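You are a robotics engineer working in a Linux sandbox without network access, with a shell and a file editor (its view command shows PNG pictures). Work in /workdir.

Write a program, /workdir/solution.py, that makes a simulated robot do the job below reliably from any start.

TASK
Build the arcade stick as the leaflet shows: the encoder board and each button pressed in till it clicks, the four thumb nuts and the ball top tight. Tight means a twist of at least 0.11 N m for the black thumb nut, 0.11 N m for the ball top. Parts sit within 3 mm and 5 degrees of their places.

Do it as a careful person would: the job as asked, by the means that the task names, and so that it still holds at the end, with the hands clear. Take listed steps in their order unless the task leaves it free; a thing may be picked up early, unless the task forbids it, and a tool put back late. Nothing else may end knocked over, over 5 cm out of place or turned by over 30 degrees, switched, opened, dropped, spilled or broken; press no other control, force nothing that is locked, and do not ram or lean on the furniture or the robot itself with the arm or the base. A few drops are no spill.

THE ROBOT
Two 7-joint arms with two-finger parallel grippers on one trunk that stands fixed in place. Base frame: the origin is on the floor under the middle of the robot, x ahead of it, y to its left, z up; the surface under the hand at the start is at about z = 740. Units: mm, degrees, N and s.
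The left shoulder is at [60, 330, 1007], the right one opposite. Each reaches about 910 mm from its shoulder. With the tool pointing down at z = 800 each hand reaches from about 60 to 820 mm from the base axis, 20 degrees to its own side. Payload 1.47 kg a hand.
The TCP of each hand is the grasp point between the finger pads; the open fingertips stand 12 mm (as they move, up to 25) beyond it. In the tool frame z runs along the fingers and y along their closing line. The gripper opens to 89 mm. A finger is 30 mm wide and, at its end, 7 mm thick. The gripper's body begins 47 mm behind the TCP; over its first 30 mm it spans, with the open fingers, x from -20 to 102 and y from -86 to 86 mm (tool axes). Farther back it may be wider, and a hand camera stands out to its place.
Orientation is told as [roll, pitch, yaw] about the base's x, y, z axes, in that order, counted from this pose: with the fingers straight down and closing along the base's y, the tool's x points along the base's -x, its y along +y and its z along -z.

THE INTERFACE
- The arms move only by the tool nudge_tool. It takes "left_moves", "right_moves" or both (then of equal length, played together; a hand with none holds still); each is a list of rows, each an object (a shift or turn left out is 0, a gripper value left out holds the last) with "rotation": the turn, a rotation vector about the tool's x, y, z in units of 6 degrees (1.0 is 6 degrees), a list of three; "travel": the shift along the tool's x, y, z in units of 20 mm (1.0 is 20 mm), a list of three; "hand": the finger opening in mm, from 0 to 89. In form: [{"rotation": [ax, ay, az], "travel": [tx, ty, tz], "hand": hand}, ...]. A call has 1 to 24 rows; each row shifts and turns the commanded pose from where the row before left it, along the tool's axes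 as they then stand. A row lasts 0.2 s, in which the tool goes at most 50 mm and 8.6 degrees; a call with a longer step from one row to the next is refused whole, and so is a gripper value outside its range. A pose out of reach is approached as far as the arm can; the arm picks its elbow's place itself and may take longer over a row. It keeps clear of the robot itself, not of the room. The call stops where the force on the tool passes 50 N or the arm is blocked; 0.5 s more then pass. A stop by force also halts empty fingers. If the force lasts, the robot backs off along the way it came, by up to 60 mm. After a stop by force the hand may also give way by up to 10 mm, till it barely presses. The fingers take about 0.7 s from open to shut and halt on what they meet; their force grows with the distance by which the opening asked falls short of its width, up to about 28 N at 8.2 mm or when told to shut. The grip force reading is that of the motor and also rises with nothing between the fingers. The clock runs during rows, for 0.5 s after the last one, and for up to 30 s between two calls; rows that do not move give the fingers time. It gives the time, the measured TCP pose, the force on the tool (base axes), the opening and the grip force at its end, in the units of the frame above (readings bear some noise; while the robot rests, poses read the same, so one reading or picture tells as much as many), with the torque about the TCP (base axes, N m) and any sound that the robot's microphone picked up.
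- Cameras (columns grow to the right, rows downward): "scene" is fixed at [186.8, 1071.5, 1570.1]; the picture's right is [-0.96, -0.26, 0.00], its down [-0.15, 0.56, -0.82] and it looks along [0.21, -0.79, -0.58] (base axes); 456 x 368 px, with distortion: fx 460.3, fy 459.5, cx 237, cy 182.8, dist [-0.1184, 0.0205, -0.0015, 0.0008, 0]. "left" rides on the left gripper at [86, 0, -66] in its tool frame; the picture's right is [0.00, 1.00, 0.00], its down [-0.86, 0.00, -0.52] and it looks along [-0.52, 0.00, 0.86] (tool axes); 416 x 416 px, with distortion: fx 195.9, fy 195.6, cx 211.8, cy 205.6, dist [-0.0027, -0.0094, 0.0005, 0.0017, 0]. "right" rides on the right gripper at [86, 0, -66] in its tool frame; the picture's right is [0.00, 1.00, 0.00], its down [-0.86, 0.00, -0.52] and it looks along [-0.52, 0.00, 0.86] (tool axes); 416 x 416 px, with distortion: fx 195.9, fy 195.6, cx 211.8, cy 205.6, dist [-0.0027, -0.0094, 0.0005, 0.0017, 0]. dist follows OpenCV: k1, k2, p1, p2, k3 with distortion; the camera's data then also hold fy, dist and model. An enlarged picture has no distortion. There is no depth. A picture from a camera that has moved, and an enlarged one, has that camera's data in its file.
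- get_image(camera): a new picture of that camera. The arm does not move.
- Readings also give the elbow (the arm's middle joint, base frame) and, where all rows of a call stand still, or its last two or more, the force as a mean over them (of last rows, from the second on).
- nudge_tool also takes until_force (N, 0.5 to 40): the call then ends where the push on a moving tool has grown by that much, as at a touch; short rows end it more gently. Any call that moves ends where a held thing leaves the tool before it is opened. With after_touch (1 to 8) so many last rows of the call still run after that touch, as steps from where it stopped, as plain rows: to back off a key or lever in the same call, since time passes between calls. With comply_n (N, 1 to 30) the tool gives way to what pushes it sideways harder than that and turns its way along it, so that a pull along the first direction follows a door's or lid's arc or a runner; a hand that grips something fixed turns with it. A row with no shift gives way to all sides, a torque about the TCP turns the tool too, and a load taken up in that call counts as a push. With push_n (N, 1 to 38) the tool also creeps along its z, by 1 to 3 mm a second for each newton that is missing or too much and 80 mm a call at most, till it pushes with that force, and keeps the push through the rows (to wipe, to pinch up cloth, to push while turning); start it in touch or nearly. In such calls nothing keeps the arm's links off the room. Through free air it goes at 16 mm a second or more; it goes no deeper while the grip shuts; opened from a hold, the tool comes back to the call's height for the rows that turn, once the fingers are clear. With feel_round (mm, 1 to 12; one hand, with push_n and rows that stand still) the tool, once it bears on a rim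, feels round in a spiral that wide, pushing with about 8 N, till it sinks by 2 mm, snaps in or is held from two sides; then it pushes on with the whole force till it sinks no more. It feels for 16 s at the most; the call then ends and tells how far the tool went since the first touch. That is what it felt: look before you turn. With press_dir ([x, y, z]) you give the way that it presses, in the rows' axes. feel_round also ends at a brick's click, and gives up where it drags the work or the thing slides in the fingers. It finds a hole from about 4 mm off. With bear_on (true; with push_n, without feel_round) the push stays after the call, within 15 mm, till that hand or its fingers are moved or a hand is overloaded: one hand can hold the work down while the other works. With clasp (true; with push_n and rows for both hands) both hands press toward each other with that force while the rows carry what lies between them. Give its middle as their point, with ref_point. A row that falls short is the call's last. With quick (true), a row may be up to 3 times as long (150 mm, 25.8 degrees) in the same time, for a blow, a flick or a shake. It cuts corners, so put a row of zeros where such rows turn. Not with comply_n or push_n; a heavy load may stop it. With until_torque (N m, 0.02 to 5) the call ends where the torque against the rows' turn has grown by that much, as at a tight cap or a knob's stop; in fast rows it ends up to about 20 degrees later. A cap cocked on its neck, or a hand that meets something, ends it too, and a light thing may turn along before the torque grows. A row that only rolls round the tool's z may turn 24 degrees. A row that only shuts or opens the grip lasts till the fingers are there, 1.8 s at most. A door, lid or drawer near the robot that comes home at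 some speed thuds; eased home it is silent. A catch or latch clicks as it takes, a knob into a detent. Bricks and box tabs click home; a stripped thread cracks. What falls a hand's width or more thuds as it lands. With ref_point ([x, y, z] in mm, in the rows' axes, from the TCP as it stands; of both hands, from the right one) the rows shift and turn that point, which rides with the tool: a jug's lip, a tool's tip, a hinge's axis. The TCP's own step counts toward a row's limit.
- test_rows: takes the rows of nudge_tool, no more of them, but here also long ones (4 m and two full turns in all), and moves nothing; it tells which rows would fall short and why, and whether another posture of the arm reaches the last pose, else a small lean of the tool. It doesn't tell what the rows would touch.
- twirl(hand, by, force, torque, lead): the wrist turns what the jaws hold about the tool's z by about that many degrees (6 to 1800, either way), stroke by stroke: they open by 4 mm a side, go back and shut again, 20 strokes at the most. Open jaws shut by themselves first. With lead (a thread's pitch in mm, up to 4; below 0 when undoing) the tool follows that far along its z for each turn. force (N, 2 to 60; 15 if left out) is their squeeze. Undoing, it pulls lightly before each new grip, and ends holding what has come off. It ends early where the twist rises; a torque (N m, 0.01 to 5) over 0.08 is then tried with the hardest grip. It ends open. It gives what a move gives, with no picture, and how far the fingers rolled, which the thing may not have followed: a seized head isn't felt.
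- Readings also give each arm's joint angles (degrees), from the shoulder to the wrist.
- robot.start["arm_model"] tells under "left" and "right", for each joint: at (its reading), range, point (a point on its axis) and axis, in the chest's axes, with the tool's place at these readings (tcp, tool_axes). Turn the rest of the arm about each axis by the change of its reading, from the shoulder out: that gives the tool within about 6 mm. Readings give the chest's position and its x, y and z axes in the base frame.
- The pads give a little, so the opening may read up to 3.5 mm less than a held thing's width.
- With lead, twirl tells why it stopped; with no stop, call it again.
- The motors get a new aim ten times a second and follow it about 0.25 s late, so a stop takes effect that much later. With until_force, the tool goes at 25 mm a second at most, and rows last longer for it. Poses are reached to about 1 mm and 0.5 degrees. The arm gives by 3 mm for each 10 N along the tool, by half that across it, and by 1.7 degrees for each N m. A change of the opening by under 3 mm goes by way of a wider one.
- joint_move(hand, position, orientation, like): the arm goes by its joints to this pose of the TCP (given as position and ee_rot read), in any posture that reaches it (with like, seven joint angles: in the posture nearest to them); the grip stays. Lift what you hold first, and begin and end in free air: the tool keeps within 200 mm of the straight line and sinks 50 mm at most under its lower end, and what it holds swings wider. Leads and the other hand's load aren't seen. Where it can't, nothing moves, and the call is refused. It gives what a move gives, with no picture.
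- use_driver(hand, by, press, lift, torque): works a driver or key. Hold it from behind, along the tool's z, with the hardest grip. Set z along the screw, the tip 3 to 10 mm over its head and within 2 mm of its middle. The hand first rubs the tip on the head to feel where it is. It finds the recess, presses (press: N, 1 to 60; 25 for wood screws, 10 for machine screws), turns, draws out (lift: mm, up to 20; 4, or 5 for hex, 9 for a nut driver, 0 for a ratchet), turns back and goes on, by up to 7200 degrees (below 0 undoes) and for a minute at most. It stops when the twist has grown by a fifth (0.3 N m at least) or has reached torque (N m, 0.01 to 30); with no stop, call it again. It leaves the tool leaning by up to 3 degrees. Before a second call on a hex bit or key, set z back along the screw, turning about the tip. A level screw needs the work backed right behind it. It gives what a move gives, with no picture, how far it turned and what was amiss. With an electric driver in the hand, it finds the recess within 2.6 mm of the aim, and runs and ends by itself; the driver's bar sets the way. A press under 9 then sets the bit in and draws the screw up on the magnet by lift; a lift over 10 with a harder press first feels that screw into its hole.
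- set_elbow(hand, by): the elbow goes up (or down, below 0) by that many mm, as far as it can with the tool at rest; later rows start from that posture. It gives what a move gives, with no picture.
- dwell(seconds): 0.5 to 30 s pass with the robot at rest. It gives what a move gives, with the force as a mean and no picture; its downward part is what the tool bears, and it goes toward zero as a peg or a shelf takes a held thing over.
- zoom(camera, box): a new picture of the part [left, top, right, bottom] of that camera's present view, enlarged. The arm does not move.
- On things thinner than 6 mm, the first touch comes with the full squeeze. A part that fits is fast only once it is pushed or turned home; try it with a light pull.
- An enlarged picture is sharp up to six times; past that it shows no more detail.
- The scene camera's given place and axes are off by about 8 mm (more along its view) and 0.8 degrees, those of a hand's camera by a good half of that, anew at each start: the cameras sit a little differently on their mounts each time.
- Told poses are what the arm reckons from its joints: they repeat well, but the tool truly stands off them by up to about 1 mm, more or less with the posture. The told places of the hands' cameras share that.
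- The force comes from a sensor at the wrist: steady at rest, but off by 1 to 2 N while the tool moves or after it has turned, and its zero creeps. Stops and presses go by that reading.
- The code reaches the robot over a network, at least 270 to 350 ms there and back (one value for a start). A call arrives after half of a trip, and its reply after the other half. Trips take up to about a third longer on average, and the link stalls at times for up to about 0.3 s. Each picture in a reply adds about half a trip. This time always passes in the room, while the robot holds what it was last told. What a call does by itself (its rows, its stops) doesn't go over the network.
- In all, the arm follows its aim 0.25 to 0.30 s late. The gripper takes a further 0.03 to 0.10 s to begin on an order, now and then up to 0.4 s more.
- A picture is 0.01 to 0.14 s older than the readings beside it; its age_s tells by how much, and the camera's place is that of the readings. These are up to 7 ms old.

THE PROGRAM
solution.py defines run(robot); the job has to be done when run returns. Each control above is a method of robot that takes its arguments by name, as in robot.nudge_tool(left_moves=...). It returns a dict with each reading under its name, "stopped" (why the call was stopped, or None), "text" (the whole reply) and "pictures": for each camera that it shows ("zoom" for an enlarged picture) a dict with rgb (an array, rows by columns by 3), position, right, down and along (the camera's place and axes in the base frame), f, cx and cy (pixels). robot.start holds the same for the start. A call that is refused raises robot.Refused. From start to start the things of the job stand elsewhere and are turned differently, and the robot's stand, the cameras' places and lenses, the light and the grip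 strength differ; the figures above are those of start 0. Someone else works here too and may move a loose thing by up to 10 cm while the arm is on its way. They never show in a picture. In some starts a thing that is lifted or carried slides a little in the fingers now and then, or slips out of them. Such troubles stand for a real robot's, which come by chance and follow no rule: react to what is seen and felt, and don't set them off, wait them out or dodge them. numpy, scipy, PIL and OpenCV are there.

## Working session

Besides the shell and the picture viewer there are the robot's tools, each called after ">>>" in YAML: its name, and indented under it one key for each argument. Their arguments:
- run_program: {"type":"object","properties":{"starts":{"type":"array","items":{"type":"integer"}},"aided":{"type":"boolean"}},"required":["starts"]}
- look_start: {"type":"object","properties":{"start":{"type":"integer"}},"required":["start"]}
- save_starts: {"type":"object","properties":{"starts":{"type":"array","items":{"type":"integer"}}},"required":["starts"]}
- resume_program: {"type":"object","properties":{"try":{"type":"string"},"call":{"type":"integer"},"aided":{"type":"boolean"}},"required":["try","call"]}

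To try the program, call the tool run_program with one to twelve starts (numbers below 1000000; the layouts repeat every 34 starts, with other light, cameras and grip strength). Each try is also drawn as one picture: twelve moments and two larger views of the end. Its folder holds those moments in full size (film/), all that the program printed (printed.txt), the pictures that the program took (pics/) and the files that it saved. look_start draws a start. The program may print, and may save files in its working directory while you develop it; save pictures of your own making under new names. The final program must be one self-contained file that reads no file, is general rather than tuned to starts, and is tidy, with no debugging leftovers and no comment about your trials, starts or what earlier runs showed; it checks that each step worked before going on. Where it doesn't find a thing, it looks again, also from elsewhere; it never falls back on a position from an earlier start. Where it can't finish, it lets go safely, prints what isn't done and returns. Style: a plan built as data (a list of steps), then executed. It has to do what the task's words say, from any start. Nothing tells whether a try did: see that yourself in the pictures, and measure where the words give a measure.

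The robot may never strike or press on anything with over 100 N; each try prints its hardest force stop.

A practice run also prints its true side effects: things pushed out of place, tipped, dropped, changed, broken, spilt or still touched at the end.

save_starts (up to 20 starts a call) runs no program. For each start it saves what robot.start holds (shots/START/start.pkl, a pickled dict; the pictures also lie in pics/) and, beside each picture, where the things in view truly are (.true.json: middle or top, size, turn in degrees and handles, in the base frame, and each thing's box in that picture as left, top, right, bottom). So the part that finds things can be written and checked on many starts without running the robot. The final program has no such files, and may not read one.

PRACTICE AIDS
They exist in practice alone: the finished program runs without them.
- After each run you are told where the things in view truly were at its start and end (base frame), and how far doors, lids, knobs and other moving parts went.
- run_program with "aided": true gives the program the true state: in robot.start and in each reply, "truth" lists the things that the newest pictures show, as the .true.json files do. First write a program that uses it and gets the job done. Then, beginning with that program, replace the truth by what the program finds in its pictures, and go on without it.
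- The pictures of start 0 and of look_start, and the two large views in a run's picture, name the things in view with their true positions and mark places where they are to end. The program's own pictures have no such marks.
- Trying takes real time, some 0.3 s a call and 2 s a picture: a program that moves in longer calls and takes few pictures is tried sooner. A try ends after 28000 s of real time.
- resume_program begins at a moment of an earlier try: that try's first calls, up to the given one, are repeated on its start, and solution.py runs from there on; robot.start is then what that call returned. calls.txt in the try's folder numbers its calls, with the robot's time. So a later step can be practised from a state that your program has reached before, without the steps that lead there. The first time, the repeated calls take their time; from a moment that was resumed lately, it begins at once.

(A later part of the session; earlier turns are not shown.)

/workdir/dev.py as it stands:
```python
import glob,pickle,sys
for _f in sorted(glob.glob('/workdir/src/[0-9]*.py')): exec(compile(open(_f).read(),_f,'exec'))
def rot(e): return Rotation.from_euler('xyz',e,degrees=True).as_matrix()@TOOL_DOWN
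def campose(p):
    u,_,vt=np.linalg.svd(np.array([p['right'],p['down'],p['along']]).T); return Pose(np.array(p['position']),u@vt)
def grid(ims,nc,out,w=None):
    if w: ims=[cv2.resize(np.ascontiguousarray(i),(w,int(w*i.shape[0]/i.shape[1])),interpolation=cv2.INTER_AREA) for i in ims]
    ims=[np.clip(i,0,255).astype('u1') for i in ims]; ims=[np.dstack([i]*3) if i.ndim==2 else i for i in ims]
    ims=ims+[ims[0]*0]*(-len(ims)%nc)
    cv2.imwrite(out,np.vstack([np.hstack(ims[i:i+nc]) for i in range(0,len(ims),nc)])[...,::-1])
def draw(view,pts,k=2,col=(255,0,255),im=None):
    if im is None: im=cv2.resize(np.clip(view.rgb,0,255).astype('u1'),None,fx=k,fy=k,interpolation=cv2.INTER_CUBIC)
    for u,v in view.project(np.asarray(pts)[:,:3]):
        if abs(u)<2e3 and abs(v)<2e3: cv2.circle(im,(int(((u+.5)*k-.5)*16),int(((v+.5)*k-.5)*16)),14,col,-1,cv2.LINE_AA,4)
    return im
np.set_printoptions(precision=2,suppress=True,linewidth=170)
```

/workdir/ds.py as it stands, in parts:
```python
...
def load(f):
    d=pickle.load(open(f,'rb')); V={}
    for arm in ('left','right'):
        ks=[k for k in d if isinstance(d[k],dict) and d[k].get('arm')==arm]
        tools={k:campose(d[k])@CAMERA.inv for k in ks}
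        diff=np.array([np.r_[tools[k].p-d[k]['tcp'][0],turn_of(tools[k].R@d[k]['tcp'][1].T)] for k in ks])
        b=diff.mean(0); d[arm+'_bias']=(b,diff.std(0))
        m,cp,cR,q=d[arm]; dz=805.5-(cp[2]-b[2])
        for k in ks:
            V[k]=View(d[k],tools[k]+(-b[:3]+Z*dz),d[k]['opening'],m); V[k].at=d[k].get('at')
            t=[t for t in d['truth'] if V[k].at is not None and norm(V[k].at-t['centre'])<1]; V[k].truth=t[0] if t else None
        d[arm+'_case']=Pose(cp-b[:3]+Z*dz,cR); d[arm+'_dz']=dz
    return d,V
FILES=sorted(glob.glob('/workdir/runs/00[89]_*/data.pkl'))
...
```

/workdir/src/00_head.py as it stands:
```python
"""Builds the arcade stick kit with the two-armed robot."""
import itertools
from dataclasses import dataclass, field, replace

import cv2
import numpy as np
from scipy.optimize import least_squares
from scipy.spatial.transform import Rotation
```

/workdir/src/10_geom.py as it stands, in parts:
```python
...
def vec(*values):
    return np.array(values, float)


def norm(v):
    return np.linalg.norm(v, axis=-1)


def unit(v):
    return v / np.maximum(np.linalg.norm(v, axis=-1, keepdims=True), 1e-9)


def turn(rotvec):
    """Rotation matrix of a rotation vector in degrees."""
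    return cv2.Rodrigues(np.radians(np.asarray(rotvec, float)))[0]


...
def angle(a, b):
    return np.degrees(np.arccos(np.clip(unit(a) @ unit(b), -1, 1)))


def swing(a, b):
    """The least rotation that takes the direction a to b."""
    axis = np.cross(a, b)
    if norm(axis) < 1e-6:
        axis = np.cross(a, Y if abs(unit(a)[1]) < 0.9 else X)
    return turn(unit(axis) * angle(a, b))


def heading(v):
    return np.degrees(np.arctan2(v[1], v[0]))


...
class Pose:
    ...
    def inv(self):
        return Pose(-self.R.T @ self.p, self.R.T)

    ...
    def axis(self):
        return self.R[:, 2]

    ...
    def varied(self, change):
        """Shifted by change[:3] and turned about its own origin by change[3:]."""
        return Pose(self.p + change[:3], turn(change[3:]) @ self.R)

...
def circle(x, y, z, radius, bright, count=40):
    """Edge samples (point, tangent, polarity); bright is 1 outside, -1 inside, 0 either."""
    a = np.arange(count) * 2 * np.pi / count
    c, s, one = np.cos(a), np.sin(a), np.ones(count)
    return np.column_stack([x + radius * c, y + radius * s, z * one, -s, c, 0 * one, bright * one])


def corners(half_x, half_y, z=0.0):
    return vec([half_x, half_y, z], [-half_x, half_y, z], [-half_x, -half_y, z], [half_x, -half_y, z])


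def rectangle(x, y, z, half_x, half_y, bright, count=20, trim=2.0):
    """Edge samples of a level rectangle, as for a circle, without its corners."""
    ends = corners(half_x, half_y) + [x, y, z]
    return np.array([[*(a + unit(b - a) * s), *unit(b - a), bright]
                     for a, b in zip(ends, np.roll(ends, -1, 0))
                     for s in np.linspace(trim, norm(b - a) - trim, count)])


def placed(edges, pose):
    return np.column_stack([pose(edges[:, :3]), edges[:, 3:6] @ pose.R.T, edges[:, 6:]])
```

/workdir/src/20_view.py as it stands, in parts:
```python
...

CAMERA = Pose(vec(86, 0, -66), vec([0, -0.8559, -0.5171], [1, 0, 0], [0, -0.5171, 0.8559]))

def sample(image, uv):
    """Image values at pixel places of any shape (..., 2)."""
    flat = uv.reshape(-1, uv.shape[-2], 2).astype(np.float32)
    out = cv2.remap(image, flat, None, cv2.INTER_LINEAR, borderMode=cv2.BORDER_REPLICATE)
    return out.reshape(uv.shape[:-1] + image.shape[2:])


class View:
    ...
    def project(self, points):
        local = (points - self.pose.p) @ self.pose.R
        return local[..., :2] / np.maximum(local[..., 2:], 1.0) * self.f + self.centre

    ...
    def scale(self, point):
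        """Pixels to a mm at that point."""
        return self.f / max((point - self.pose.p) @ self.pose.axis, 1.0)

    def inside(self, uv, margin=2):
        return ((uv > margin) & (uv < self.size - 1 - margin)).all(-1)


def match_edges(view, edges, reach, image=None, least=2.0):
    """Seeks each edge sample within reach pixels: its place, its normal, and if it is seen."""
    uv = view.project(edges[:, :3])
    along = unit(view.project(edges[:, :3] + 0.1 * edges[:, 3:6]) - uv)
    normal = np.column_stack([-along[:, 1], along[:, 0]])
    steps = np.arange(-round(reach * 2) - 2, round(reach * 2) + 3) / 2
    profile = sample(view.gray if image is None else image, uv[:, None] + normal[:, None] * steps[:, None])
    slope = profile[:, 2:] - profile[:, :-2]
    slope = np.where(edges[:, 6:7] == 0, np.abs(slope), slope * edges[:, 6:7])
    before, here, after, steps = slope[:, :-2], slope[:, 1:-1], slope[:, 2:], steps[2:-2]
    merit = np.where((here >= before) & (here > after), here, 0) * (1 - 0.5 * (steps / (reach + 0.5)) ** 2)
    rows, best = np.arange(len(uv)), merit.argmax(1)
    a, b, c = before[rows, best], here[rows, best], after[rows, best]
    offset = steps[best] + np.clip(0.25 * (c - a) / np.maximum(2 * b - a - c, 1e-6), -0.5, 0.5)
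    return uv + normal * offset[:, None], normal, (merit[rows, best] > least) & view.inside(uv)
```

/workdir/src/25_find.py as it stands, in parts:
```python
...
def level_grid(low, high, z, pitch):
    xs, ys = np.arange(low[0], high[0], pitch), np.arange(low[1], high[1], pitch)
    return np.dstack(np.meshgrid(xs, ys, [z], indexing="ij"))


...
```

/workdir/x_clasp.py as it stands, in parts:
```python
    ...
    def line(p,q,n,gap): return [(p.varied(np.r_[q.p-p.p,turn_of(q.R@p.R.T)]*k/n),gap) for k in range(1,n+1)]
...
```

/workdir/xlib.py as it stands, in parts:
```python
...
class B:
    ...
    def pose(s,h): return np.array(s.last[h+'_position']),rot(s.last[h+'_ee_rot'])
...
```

View /workdir/my/v.png

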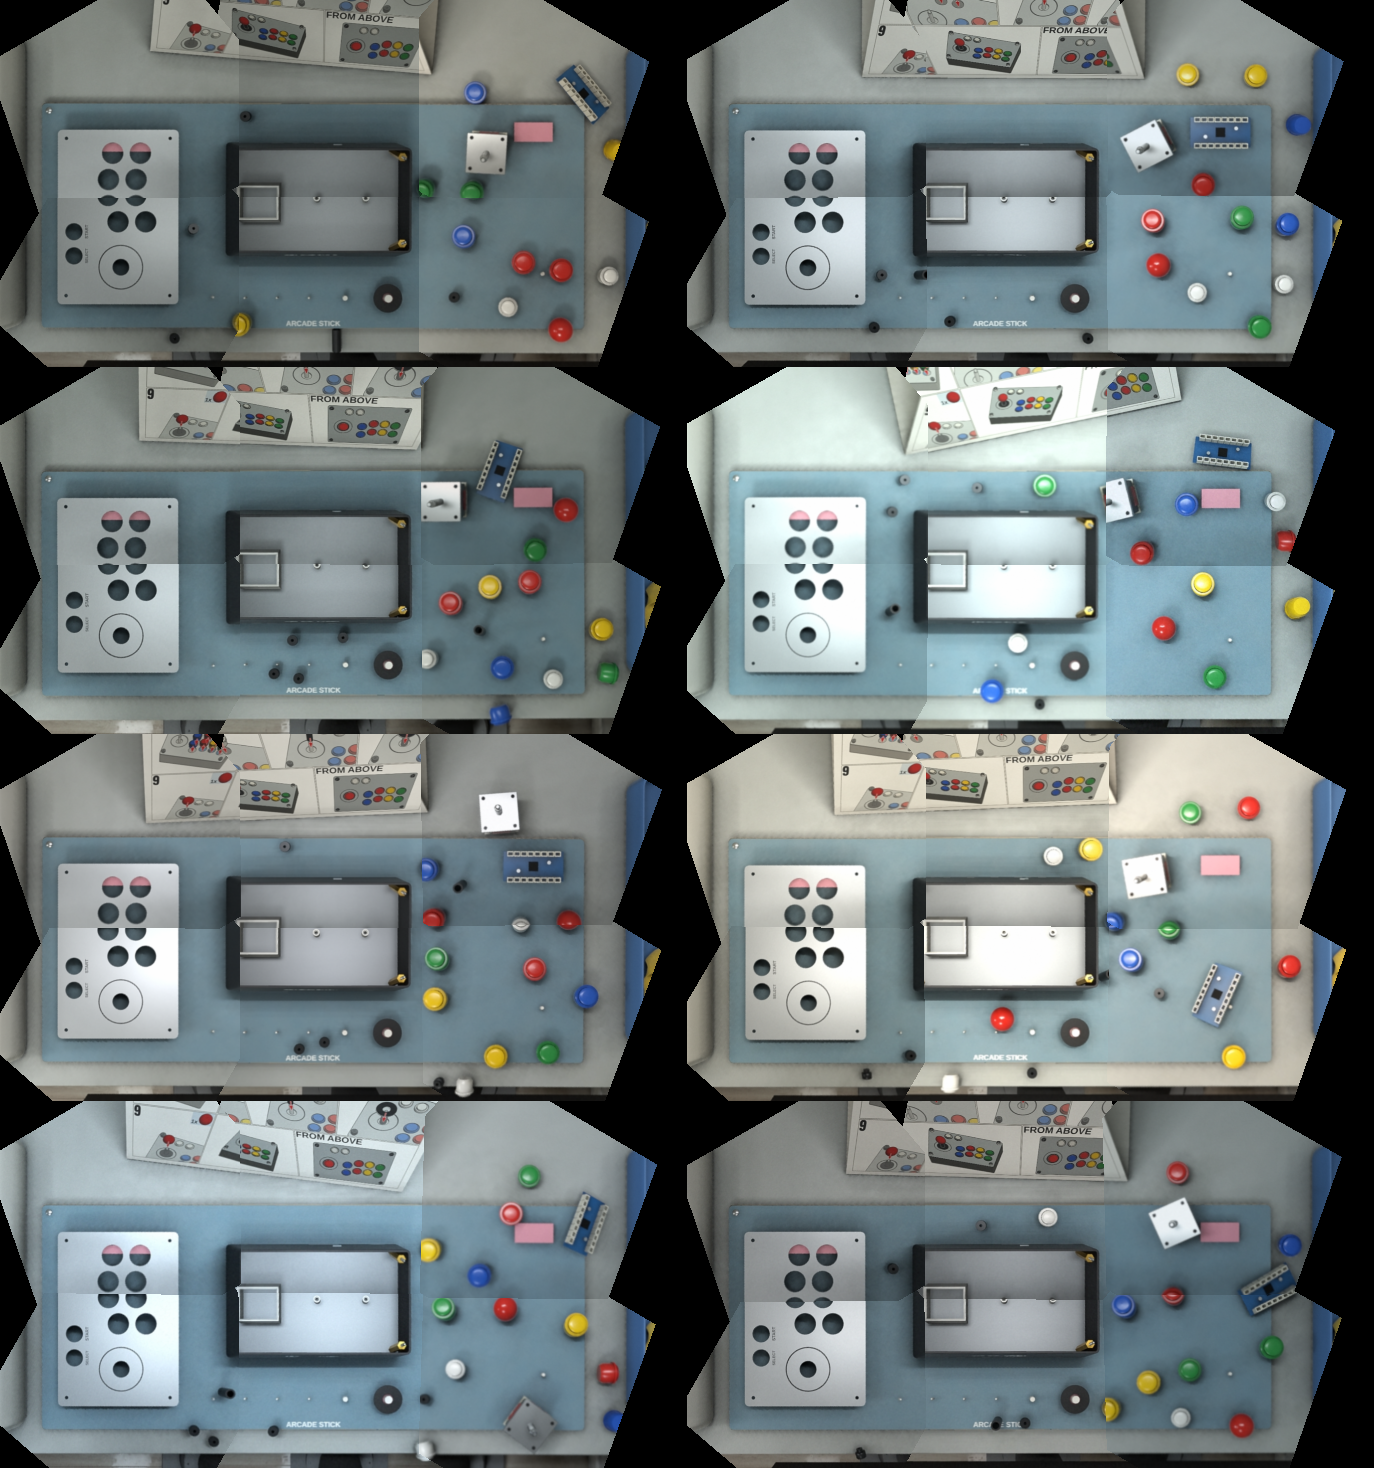

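```bash
cd /workdir && cat > /tmp/g5.py <<'E'
from ds import *
for f in FILES[:4]:
    d,V=load(f)
    for arm in ('left','right'):
        ks=[k for k in d if isinstance(d[k],dict) and d[k].get('arm')==arm]
        A=[];y=[];prev=None
        for k in ks:
            t=campose(d[k])@CAMERA.inv; p,R=d[k]['tcp']; mv=np.zeros(3) if prev is None else unit(p-prev); prev=p
            A.append(np.c_[np.eye(3),R,mv]); y.append(t.p-p)
        A=np.vstack(A);y=np.concatenate(y); x=np.linalg.lstsq(A,y,rcond=0.05)[0]; print(arm,x,(y-A@x).std().round(2))
ims=[]
for f,k in [(3,'button_3_top'),(5,'nut_3_top'),(0,'sleeve_1_top'),(4,'nut_1_obl')]:
    d,V=load(FILES[f]); kk=[q for q in V if q.endswith(k)][0]; v=V[kk]; c=v.at
    ax=swing(Z,unit(v.pose.p-c)); g=c+level_grid((-20,-20),(20,20),0,0.1)@ax.T
    ims.append(cv2.remap(np.float32(d[kk]['rgb']),np.float32(v.project(g)),None,cv2.INTER_CUBIC).clip(0)**.6*9)
grid(ims,4,'my/v.png')
for s in range(34):
    T=pickle.load(open(f'shots/{s}/start.pkl','rb')); import json
    T=json.load(open(glob.glob(f'shots/{s}/pics/*scene*.true.json')[0])); T=T if isinstance(T,list) else T['things']
    c=[vec(*t['centre'])+[25,-290,-774] for t in T if 'panel' in t['name']][0]
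    print(s,[(t['name'].split()[-1],*(vec(*t['centre'])-c).astype(int).tolist(),t['tilt']) for t in T if (lambda q:(q[0]>140 and q[1]>-260) or q[1]<-445 or q[0]<-220 or (q[1]>175 and abs(q[0]+25)<140 and 'panel' not in t['name']))(vec(*t['centre'])-c)],end='; ')
E
python3 /tmp/g5.py
```

```text
left [-0.46  0.3   0.33  0.26  0.02  0.48 -0.16] 0.29
right [-1.24  0.53  0.18  0.32 -0.04 -0.33  0.08] 0.28
left [-0.07 -0.42 -0.4   0.49  0.01 -0.43 -0.12] 0.23
right [ 0.03 -1.03 -0.08  0.46  0.01 -0.52 -0.26] 0.24
left [-0.07  0.19 -0.08  0.32 -0.08 -0.13 -0.18] 0.26
right [-0.75  0.51  0.97  0.19  0.05  0.5  -0.1 ] 0.3
left [-0.34  0.02 -0.86  0.61  0.15 -0.76 -0.03] 0.25
right [-1.18  0.15 -0.68  0.53  0.14 -0.85 -0.16] 0.28
0 []; 1 [('button', -222, -284, 755, 82)]; 2 [('nut', -224, -32, 747, 180)]; 3 [('nut', 4, 304, 758, 0)]; 4 [('nut', -31, 185, 758, 0), ('nut', -99, 179, 758, 0)]; 5 [('nut', -17, 179, 758, 0), ('nut', -230, 228, 747, 180), ('nut', -118, 190, 758, 0), ('button', -225, -334, 755, 82)]; 6 [('nut', 44, 187, 758, 0)]; 7 [('nut', -113, 179, 758, 0), ('button', 114, -449, 753, 180)]; 8 [('button', 203, -244, 753, 0)]; 9 []; 10 [('button', -223, -280, 755, 82)]; 11 [('nut', -230, 29, 747, 180)]; 12 []; 13 [('sleeve', -112, 182, 767, 0)]; 14 [('nut', 143, 14, 758, 0), ('nut', -223, -244, 747, 180), ('nut', -228, 123, 747, 180)]; 15 [('button', -61, -448, 753, 180)]; 16 []; 17 [('nut', -232, -94, 747, 180), ('nut', -162, 192, 758, 0)]; 18 [('nut', -227, -188, 747, 180)]; 19 [('nut', 171, 1, 747, 180), ('nut', 141, -110, 758, 0)]; 20 [('nut', -164, 272, 758, 0), ('nut', -227, -174, 747, 180), ('nut', 112, 186, 758, 0)]; 21 []; 22 []; 23 [('nut', 28, 180, 758, 0)]; 24 [('button', -180, -456, 753, 180)]; 25 []; 26 [('nut', -230, 209, 748, 92)]; 27 [('nut', -50, 192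, 758, 0)]; 28 [('nut', -46, 181, 758, 0), ('button', 161, -244, 753, 0), ('button', 75, -457, 753, 180)]; 29 [('nut', -228, 126, 747, 180), ('button', -41, -457, 753, 180)]; 30 []; 31 [('sleeve', 51, 180, 767, 0)]; 32 [('nut', -228, -230, 747, 180)]; 33 [('nut', -38, 179, 758, 0)]; 
```

View /workdir/my/v.png

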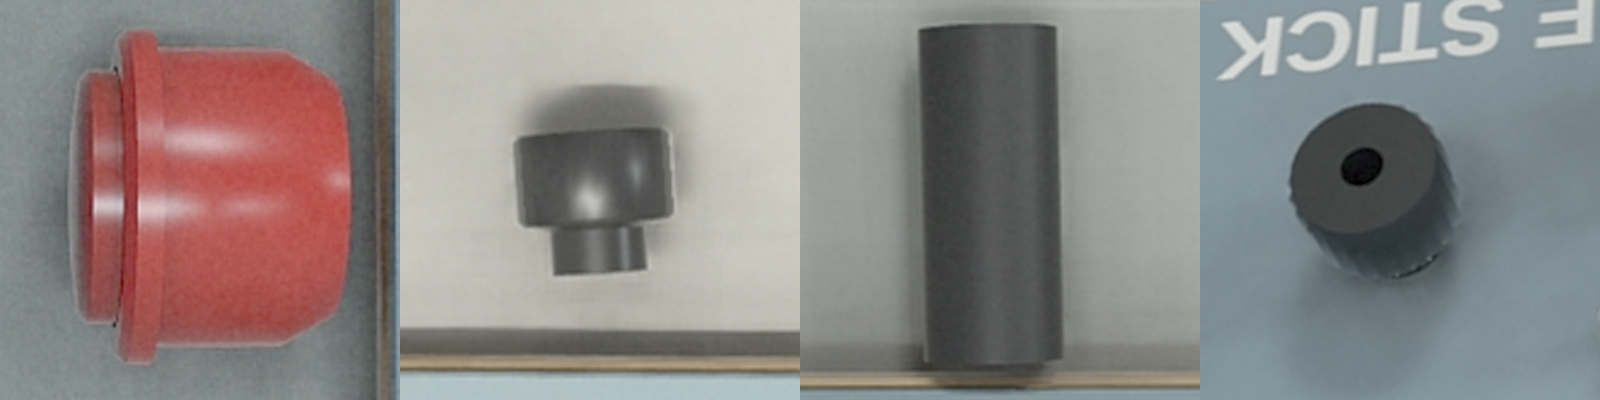

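```bash
cd /workdir && python3 - <<'E'
s=open('src/20_view.py').read()
s=s.replace("vec(86, 0, -66)","vec(86.4, 0, -66)")
s=s[:s.index("def match_edges")].rstrip()+'''

    def trace(self, edges):
        """Where edge samples lie in the picture, and their normals there."""
        uv = self.project(edges[:, :3])
        along = unit(self.project(edges[:, :3] + 0.1 * edges[:, 3:6]) - uv)
        return uv, np.column_stack([-along[:, 1], along[:, 0]])

    @cached_property
    def tones(self):
        """The picture with its shadows brightened."""
        return 16 * np.sqrt(self.rgb + 4)

    @cached_property
    def grain(self):
        return edge_grain(self.tones)


def doubled(normal):
    """A direction with its angle doubled, so that it equals its opposite."""
    return np.stack([normal[..., 0] ** 2 - normal[..., 1] ** 2, 2 * normal[..., 0] * normal[..., 1]], -1)


def edge_grain(image):
    """The doubled direction of the edges at each pixel, nearly of length 1 where they stand out of the noise."""
    slope = np.stack(np.gradient(image, axis=(1, 0)), -1)
    strength = cv2.GaussianBlur((slope ** 2).sum((2, 3)), (0, 0), 0.8)
    return cv2.GaussianBlur(doubled(slope).sum(2), (0, 0), 0.8) / (strength + 6 * np.median(strength) + 2)[..., None]


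def match_edges(view, edges, reach, image=None, least=2.0):
    """Seeks each edge sample within reach pixels: its place, its normal, and if it is seen.

    In a given gray image the edges' polarity counts; else any change of colour does.
    """
    uv, normal = view.trace(edges)
    steps = np.arange(-round(reach * 2) - 2, round(reach * 2) + 3) / 2
    profile = sample(view.tones if image is None else image, uv[:, None] + normal[:, None] * steps[:, None])
    slope = profile[:, 2:] - profile[:, :-2]
    slope = norm(slope) if image is None else slope * edges[:, 6:7]
    before, here, after, steps = slope[:, :-2], slope[:, 1:-1], slope[:, 2:], steps[2:-2]
    merit = np.where((here >= before) & (here > after), here, 0) * (1 - 0.5 * (steps / (reach + 0.5)) ** 2)
    rows, best = np.arange(len(uv)), merit.argmax(1)
    a, b, c = before[rows, best], here[rows, best], after[rows, best]
    offset = steps[best] + np.clip(0.25 * (c - a) / np.maximum(2 * b - a - c, 1e-6), -0.5, 0.5)
    return uv + normal * offset[:, None], normal, (merit[rows, best] > least) & view.inside(uv)
'''
open('src/20_view.py','w').write(s)
s=open('src/00_head.py').read().replace("replace\n","replace\nfrom functools import cached_property\n"); open('src/00_head.py','w').write(s)
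E
cat > src/15_kinds.py <<'E'


# ---------------------------------------------------------------- the parts

@dataclass(eq=False)
class Kind:
    """A part's shape about its middle, with z up as it is fitted and y across the fingers."""
    name: str
    size: tuple
    marks: np.ndarray
    profile: tuple = ()
    tilts: tuple = (0,)
    symmetry: int = 0
    grip_z: float = 0.0
    leans: bool = False

    @cached_property
    def hull(self):
        if self.profile:
            return np.vstack([circle(0, 0, z, radius, 0, 24)[:, :3] for radius, z in self.profile])
        return np.vstack([corners(self.size[0] / 2, self.size[1] / 2, s * self.size[2] / 2) for s in (-1, 1)])

    def rests(self):
        """The poses in which it can rest on a level at height 0."""
        for tilt in self.tilts:
            yaws = range(0, self.symmetry, 4) if self.symmetry else range(0, 360, 15) if tilt % 180 else [0]
            for yaw in yaws:
                axes = turn(Z * yaw) @ turn(Y * tilt)
                yield Pose(-Z * (self.hull @ axes[2]).min(), axes)

    def edges(self, view, pose):
        """Its edge samples that the view can see, in its own frame."""
        eye = pose.inv(view.pose.p)
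        if self is BALL:
            radius = self.size[0] / 2
            return placed(circle(0, 0, 0, radius / np.sqrt(1 - (radius / norm(eye)) ** 2), 0, 60),
                          Pose(np.zeros(3), swing(Z, eye)))
        if not self.profile:
            return self.marks
        outline = [circle(0, 0, z, radius, 0, 36) for radius, z in self.profile]
        for (r0, z0), (r1, z1) in zip(self.profile, self.profile[1:]):
            cosine = (r0 + (r1 - r0) * (eye[2] - z0) / max(z1 - z0, 1e-3)) / max(norm(eye[:2]), 1e-3)
            for side in (-1, 1) if abs(cosine) < 1 else ():
                out = turn(Z * (heading(eye) + side * np.degrees(np.arccos(cosine))))[:, 0]
                outline.append(line(out * r0 + Z * z0, out * r1 + Z * z1, int(12 * (z1 - z0) / self.size[0])))
        outline = np.vstack(outline)
        return np.vstack([outline[self.in_the_open(outline, eye, 1)], self.marks[self.in_the_open(self.marks, eye, -0.03)]])

    def in_the_open(self, edges, eye, until):
        """Whether the sight line to each sample misses the body, up to until times its size beyond it."""
        steps = np.linspace(-1, until, 70)[:, None, None] * max(self.size)
        points = edges[:, :3] + unit(edges[:, :3] - eye) * steps
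        radii, heights = np.transpose(self.profile)
        return (norm(points[..., :2]) > np.interp(points[..., 2], heights, radii, 0, 0) - 0.15).all(0)


def rings(*circles):
    return np.vstack([circle(0, 0, z, radius, 0, count) for radius, z, count in circles])


def button(name, radius):
    profile = ((radius - 2.6, -13), (radius - 0.2, -8), (radius - 0.2, 5.3), (radius + 1.6, 5.4),
               (radius + 1.6, 8.2), (radius - 2.4, 8.3), (radius - 2.4, 12), (radius - 9, 13))
    return Kind(name, (2 * radius + 3, 2 * radius + 3, 26), rings((radius - 2.2, 9, 32), (radius - 2.6, -13, 32)),
                profile, (0, 82, 180), grip_z=4)


LARGE, SMALL = button("large button", 15), button("small button", 12)
NUT = Kind("thumb nut", (16, 16, 14), rings((2.2, 7, 12), (7.3, 7, 16), (2.2, -7, 12), (4.6, -7, 16)),
           ((4.6, -7), (4.6, -2.6), (7.9, -2.5), (7.9, 6.4), (7.3, 7)), (0, 90, 180), grip_z=-3)
SLEEVE = Kind("sleeve", (14, 14, 33), rings((5, 16.5, 20), (5, -16.5, 20)), ((7, -16.5), (7, 16.5)), (0, 90), grip_z=2)
WASHER = Kind("dust washer", (42, 42, 2), rings((7.6, 1, 14)), ((21, -1), (21, 1)), grip_z=-5)
BALL = Kind("ball top", (34.7, 34.7, 34.7), rings((17.3, 0, 40)),
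            tuple((17.3 * np.cos(a), 17.3 * np.sin(a)) for a in np.linspace(-1.5, 1.5, 7)), grip_z=-9)
LEVER = Kind("lever unit", (52, 52, 92),
             np.vstack([rectangle(0, 0, 2, 26, 26, 0, 16)] + [circle(*c, 2.6, 0, 8) for c in corners(20, 20, 2.5)]),
             symmetry=90, grip_z=-12)
BOARD = Kind("encoder board", (88, 44, 17),
             np.vstack([rectangle(0, 0, -0.8, 7, 7, 0, 6, 1), line(vec(44, -13, -1.8), vec(44, 13, -1.8), 8),
                        line(vec(-44, -13, -1.8), vec(-44, 13, -1.8), 8)]
                       + [line(vec(-38, y, 8.5), vec(38, y, 8.5), 16) for y in (-22, -15, 15, 22)]
                       + [line(vec(x, y - 3.5, 8.5), vec(x, y + 3.5, 8.5), 4) for x, y, _ in corners(38, 18.5)]),
             symmetry=180, grip_z=0, leans=True)
E
python3 - <<'E'
s=open('/workdir/src/10_geom.py').read()
s=s.replace("def corners(",'''def line(start, end, count):
    """Edge samples of a straight edge of either polarity."""
    shares = (np.arange(count)[:, None] + 0.5) / max(count, 1)
    return np.column_stack([start + (end - start) * shares, np.tile(unit(end - start), (count, 1)), 0 * shares])


def corners(''')
open('/workdir/src/10_geom.py','w').write(s)
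E
cat > src/30_know.py <<'E'


# ---------------------------------------------------------------- recognising parts

@dataclass(eq=False)
class Thing:
    kind: Kind
    pose: Pose
    colour: str = ""
    score: float = 0.0


def grid_of(*ranges):
    """All combinations of values; a range is 0 or (half its width, its step)."""
    axes = [np.arange(-(r[0] // r[1]), r[0] // r[1] + 1) * r[1] if r else [0.0] for r in ranges]
    return np.stack(np.meshgrid(*axes), -1).reshape(-1, len(ranges))


def best_change(views, thing, changes):
    """The thing after that one of the changes of its pose with which its edges match the views best."""
    turns = Rotation.from_rotvec(changes[:, 3:], degrees=True).as_matrix() if changes[:, 3:].any() else None
    scores = 0
    for view in views:
        edges = placed(thing.kind.edges(view, thing.pose), thing.pose)
        uv, normal = view.trace(edges)
        if turns is None:
            uv = uv + (view.project(thing.pose.p + changes[:, :3]) - view.project(thing.pose.p))[:, None]
        else:
            uv = view.project((edges[:, :3] - thing.pose.p) @ turns.transpose(0, 2, 1) + thing.pose.p + changes[:, None, :3])
        scores = scores + sample(view.grain, uv).reshape(len(uv), -1) @ doubled(normal).ravel() / len(edges)
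    return replace(thing, pose=thing.pose.varied(changes[scores.argmax()]), score=scores.max() / len(views))


def refine(views, thing, freedom=np.eye(6), reaches=(1.6, 0.9, 0.6)):
    """Fits the thing's edges to the views along the rows of freedom; the score is the share that is found."""
    def misses(x):
        moved = pose.varied(x @ freedom)
        return [((view.project(moved(points)) - found) * normal).sum(1) for view, points, found, normal, _ in matches]

    def weighted(x):
        return np.concatenate([miss * match[4] for miss, match in zip(misses(x), matches)] + [0.15 * x])

    pose = thing.pose
    for reach in reaches:
        matches = []
        for view in views:
            edges = thing.kind.edges(view, pose)
            found, normal, seen = match_edges(view, placed(edges, pose), max(1.5, reach * view.scale(pose.p)))
            agreement = (sample(view.grain, found) * doubled(normal)).sum(1)
            matches.append((view, edges[:, :3], found, normal, seen * np.clip(2.5 * agreement - 1, 0, 1)))
        x = least_squares(weighted, np.zeros(len(freedom)), loss="cauchy", f_scale=reach, max_nfev=6).x
        shares = [np.mean(match[4] * np.exp(-(miss / max(1.0, 0.4 * match[0].scale(pose.p))) ** 2))
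                  for miss, match in zip(misses(x), matches)]
        pose = pose.varied(x @ freedom)
    return replace(thing, pose=pose, score=(np.mean(shares) + np.min(shares)) / 2)


def recognise(views, kinds, foot, reach=10.0, keep=3):
    """The best guess at what rests near foot; a second view also tells its height and how it leans."""
    first, guesses = views[0], []
    step = np.clip(3 / first.scale(foot), 0.8, 1.5)
    shifts = grid_of((reach, step), (reach, step), 0, 0, 0, 0)
    for kind in kinds:
        rough = [best_change([first], Thing(kind, rest + foot), shifts) for rest in kind.rests()]
        rough.sort(key=lambda thing: -thing.score)
        standing = [thing for thing in rough[keep:] if kind.profile and abs(thing.pose.axis[2]) > 0.9]
        for thing in rough[:keep] + standing:
            if len(views) == 1:
                guesses.append(refine(views, thing, np.eye(6)[[0, 1, 3, 4, 5] if kind.leans else [0, 1, 5]], (2, 1)))
                continue
            lean = (24, 4) if kind.leans else 0
            changes = grid_of((24, 2 if kind.leans else 1), lean, lean) @ vec([*unit(thing.pose.p - first.pose.p), 0, 0, 0], *np.eye(6)[3:5])
            thing = best_change(views, thing, changes)
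            thing = best_change(views, thing, grid_of((2, 0.5), (2, 0.5), (2, 1), 0, 0, 0))
            guesses.append(refine(views, thing, np.eye(6)[list(range(6)) if kind.leans else [0, 1, 2, 5]]))
    recognise.all = guesses
    return max(guesses, key=lambda thing: thing.score)
E
cat > /tmp/t1.py <<'E'
from ds import *
import time
K={'nut':[NUT,SLEEVE],'sleeve':[NUT,SLEEVE],'button':[LARGE,BALL],'red':[LARGE,BALL],'washer':[WASHER],'unit':[LEVER],'board':[BOARD]}
ims=[];errs={}
for f in FILES:
    d,V=load(f)
    for k,v in V.items():
        if not k.endswith('top') or k.split('_')[1] not in K: continue
        n=k.split('_')[1]; vs=[v,V[k[:-3]+'obl']]; t=v.truth; c=d['left_case'].inv(v.at); t0=time.time()
        th=recognise(vs,K[n],vec(v.at[0]+3,v.at[1]-2,751 if -194<c[0]<144 and abs(c[1])<408 else 740))
        rival=max([g.score for g in recognise.all if g.kind is not th.kind or angle(g.pose.axis,th.pose.axis)>30],default=0)
        tilt=angle(th.pose.axis,Z); e=th.pose.p-v.at
        errs.setdefault(n,[]).append([*e,th.score,rival,time.time()-t0])
        if th.score<0.6 or th.score-rival<0.2 or (t and (abs(tilt-t['tilt'])>2.5 or abs(e).max()>1.8)):
            print(f[-11:-9],k,th.kind.name,e.round(1),round(tilt),t and t['tilt'],round(th.score,2),round(rival,2))
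            for w in vs: ims.append(draw(w,th.pose(th.kind.edges(w,th.pose)[:,:3]))[216:616,216:616] if n in('nut','sleeve','button','red') else cv2.resize(draw(w,th.pose(th.kind.edges(w,th.pose)[:,:3])),(400,400)))
for n,e in errs.items(): print(n,len(e),np.mean(e,0),np.std(e,0)[:4])
grid(ims[:24],6,'my/v.png',260)
E
sed -i 's/dz=805.5-/dz=805.0-/' ds.py; sed -i 's/m,cp,cR,q=d\[arm\];/m,cp,cR,q=d[arm]; m=m-np.eye(7)[0]*.4;/' ds.py; python3 /tmp/t1.py
```

```text
28 left_sleeve_1_top sleeve [-0.1 -0.8 -0.5] 90 90 0.54 0.54
28 left_nut_4_top thumb nut [ 0.2 -0.9 -8.4] 0 0 0.34 0.28
28 left_nut_6_top thumb nut [ 0.5 -0.4  0.1] 0 0 0.56 0.42
28 left_nut_7_top thumb nut [-0.  -0.7 -1. ] 0 0 0.39 0.3
28 right_nut_1_top thumb nut [-0.2  0.4  0.1] 0 0 0.63 0.48
28 right_button_3_top large button [-0.8  0.6 -0.8] 180 180 0.44 0.26
28 right_button_6_top large button [-0.4  0.6 -0.5] 0 0 0.68 0.59
t7 left_nut_1_top thumb nut [-0.5 -0.4 -0.4] 0 0 0.61 0.48
t7 left_sleeve_2_top sleeve [-0.2 -0.8 -0.2] 0 0 0.55 0.32
t7 left_nut_3_top thumb nut [-0.1 -0.7 -0.7] 0 0 0.57 0.46
t7 left_nut_5_top thumb nut [ 0.3 -0.8 -0.8] 0 0 0.58 0.5
t7 right_button_2_top large button [ 0.1  0.7 -0.5] 0 0 0.69 0.57
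t7 right_button_3_top large button [-0.5 -0.3 -0.9] 180 180 0.55 0.2
t7 right_button_4_top large button [-0.5  0.5 -0.3] 0 0 0.59 0.55
t7 right_button_7_top large button [-0.4  0.1 -0.1] 0 0 0.62 0.56
t7 right_washer_8_top dust washer [-0.5  0.1  0.6] 0 0 0.59 0
t7 right_nut_9_top thumb nut [-0.1  0.5 -0.2] 0 0 0.55 0.43
10 left_nut_1_top thumb nut [-1.   0.2 -0.3] 0 0 0.61 0.46
10 left_nut_2_top thumb nut [-0.8  0.1 -0.3] 0 0 0.43 0.34
10 left_nut_5_top thumb nut [-0.9 -0.4  0.5] 0 0 0.6 0.43
10 left_nut_6_top thumb nut [-0.7 -0.2  0.3] 0 0 0.59 0.45
10 right_button_2_top large button [-0.6  0.   0.4] 0 0 0.72 0.53
10 right_button_3_top large button [-0.8 -0.3  0.9] 82 82 0.46 0.24
10 right_button_4_top large button [-0.3  0.5  0.1] 82 82 0.49 0.22
15 left_nut_1_top thumb nut [-0.3 -0.7 -0. ] 0 0 0.47 0.38
15 left_sleeve_4_top sleeve [ 0.8 -0.9  0. ] 0 0 0.32 0.29
15 left_nut_6_top thumb nut [ 0.3 -0.4  0.5] 0 0 0.46 0.33
15 left_nut_7_top thumb nut [ 0.1 -0.5  0.2] 0 0 0.58 0.4
15 left_nut_8_top thumb nut [ 0.1 -0.6  0.3] 0 0 0.55 0.4
15 right_button_2_top large button [-0.   1.  -0.8] 180 180 0.59 0.32
15 right_button_3_top large button [-0.1  0.3  0. ] 82 82 0.49 0.28
18 left_nut_1_top thumb nut [-0.1 -1.7 -0.6] 0 0 0.42 0.36
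18 left_nut_2_top thumb nut [-0.2 -1.9 -1.1] 0 0 0.36 0.34
18 left_nut_4_top thumb nut [ 0.6 -1.6 -0.8] 0 0 0.53 0.39
18 right_nut_1_top thumb nut [ 0.5 -0.5  0.7] 180 180 0.45 0.38
18 right_washer_2_top dust washer [ 0.2 -0.9  0.4] 0 0 0.57 0
18 right_sleeve_3_top sleeve [-0.1 -0.3  0.3] 0 0 0.59 0.33
18 right_unit_4_top lever unit [-0.4 -0.1  0.3] 0 0 0.58 0
21 left_nut_1_top thumb nut [-0.7 -0.7 -0.8] 0 0 0.53 0.45
21 left_nut_2_top thumb nut [-0.1 -0.7 -0.1] 0 0 0.58 0.48
21 left_nut_3_top thumb nut [0.3 0.3 1.1] 90 90 0.5 0.26
21 right_nut_1_top thumb nut [-0.3 -0.6  1.3] 0 0 0.62 0.48
21 right_board_2_top encoder board [-0.9 -0.1  1.9] 16 16 0.67 0
21 right_button_3_top large button [-0.6 -0.1  1. ] 0 0 0.69 0.61
21 right_unit_4_top lever unit [-0.5 -0.7  1.8] 0 0 0.49 0
21 right_button_5_top large button [-0.5 -0.  -0.6] 0 0 0.56 0.49
21 right_sleeve_7_top sleeve [ 1.2  2.1 -1.7] 0 0 0.45 0.31
24 left_nut_1_top thumb nut [-0.5 -0.3 -0.3] 0 0 0.49 0.42
24 left_nut_3_top thumb nut [ 0.2 -0.5  0.7] 0 0 0.56 0.46
24 left_nut_4_top thumb nut [ 0.3 -0.6 -0.3] 0 0 0.59 0.46
24 right_unit_1_top lever unit [0.  0.1 0.4] 0 0 0.6 0
24 right_button_2_top large button [ 0.4 -0.4  0.7] 82 82 0.44 0.28
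24 right_button_3_top large button [ 0.3 -0.1 -0.9] 180 180 0.58 0.36
24 right_red_4_top ball top [ 1.4 -0.8  0.3] 0 None 0.6 0.36
24 right_nut_6_top thumb nut [ 0.4 -0.7  0.3] 0 0 0.59 0.46
26 left_nut_2_top thumb nut [-0.7  0.1 -0.5] 0 0 0.55 0.48
26 left_nut_4_top thumb nut [-0.6 -0.2 -0.7] 0 0 0.6 0.45
26 left_nut_5_top thumb nut [-0.2 -0.4 -1.2] 0 0 0.58 0.45
26 left_nut_7_top thumb nut [-0.1  0.4  0.2] 90 92 0.49 0.27
26 right_board_2_top encoder board [-0.1  0.1  1.3] 10 9 0.59 0
26 right_button_3_top large button [-0.7  1.6 -0.1] 0 0 0.49 0.44
26 right_unit_4_top lever unit [-1.3  0.7  1. ] 0 0 0.48 0
26 right_button_5_top large button [-0.9  2.  -1.5] 0 0 0.5 0.46
26 right_washer_6_top dust washer [-0.6  0.5  0.6] 0 0 0.34 0
sleeve 8 [ 0.06 -0.21 -0.01  0.57  0.35  0.45] [0.6  0.92 0.85 0.14]
nut 32 [-0.13 -0.46 -0.37  0.53  0.41  0.46] [0.44 0.56 1.57 0.08]
red 8 [ 0.06 -0.02 -0.31  0.77  0.38  0.34] [0.81 0.72 0.7  0.1 ]
button 18 [-0.37  0.36 -0.2   0.57  0.41  0.37] [0.36 0.64 0.64 0.09]
board 8 [-0.27 -0.07  0.83  0.73  0.    0.5 ] [0.31 0.64 0.53 0.08]
unit 8 [-0.44  0.21  0.65  0.58  0.    0.15] [0.38 0.52 0.55 0.06]
washer 8 [-0.22 -0.26  0.54  0.65  0.    0.1 ] [0.37 0.47 0.36 0.15]
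```

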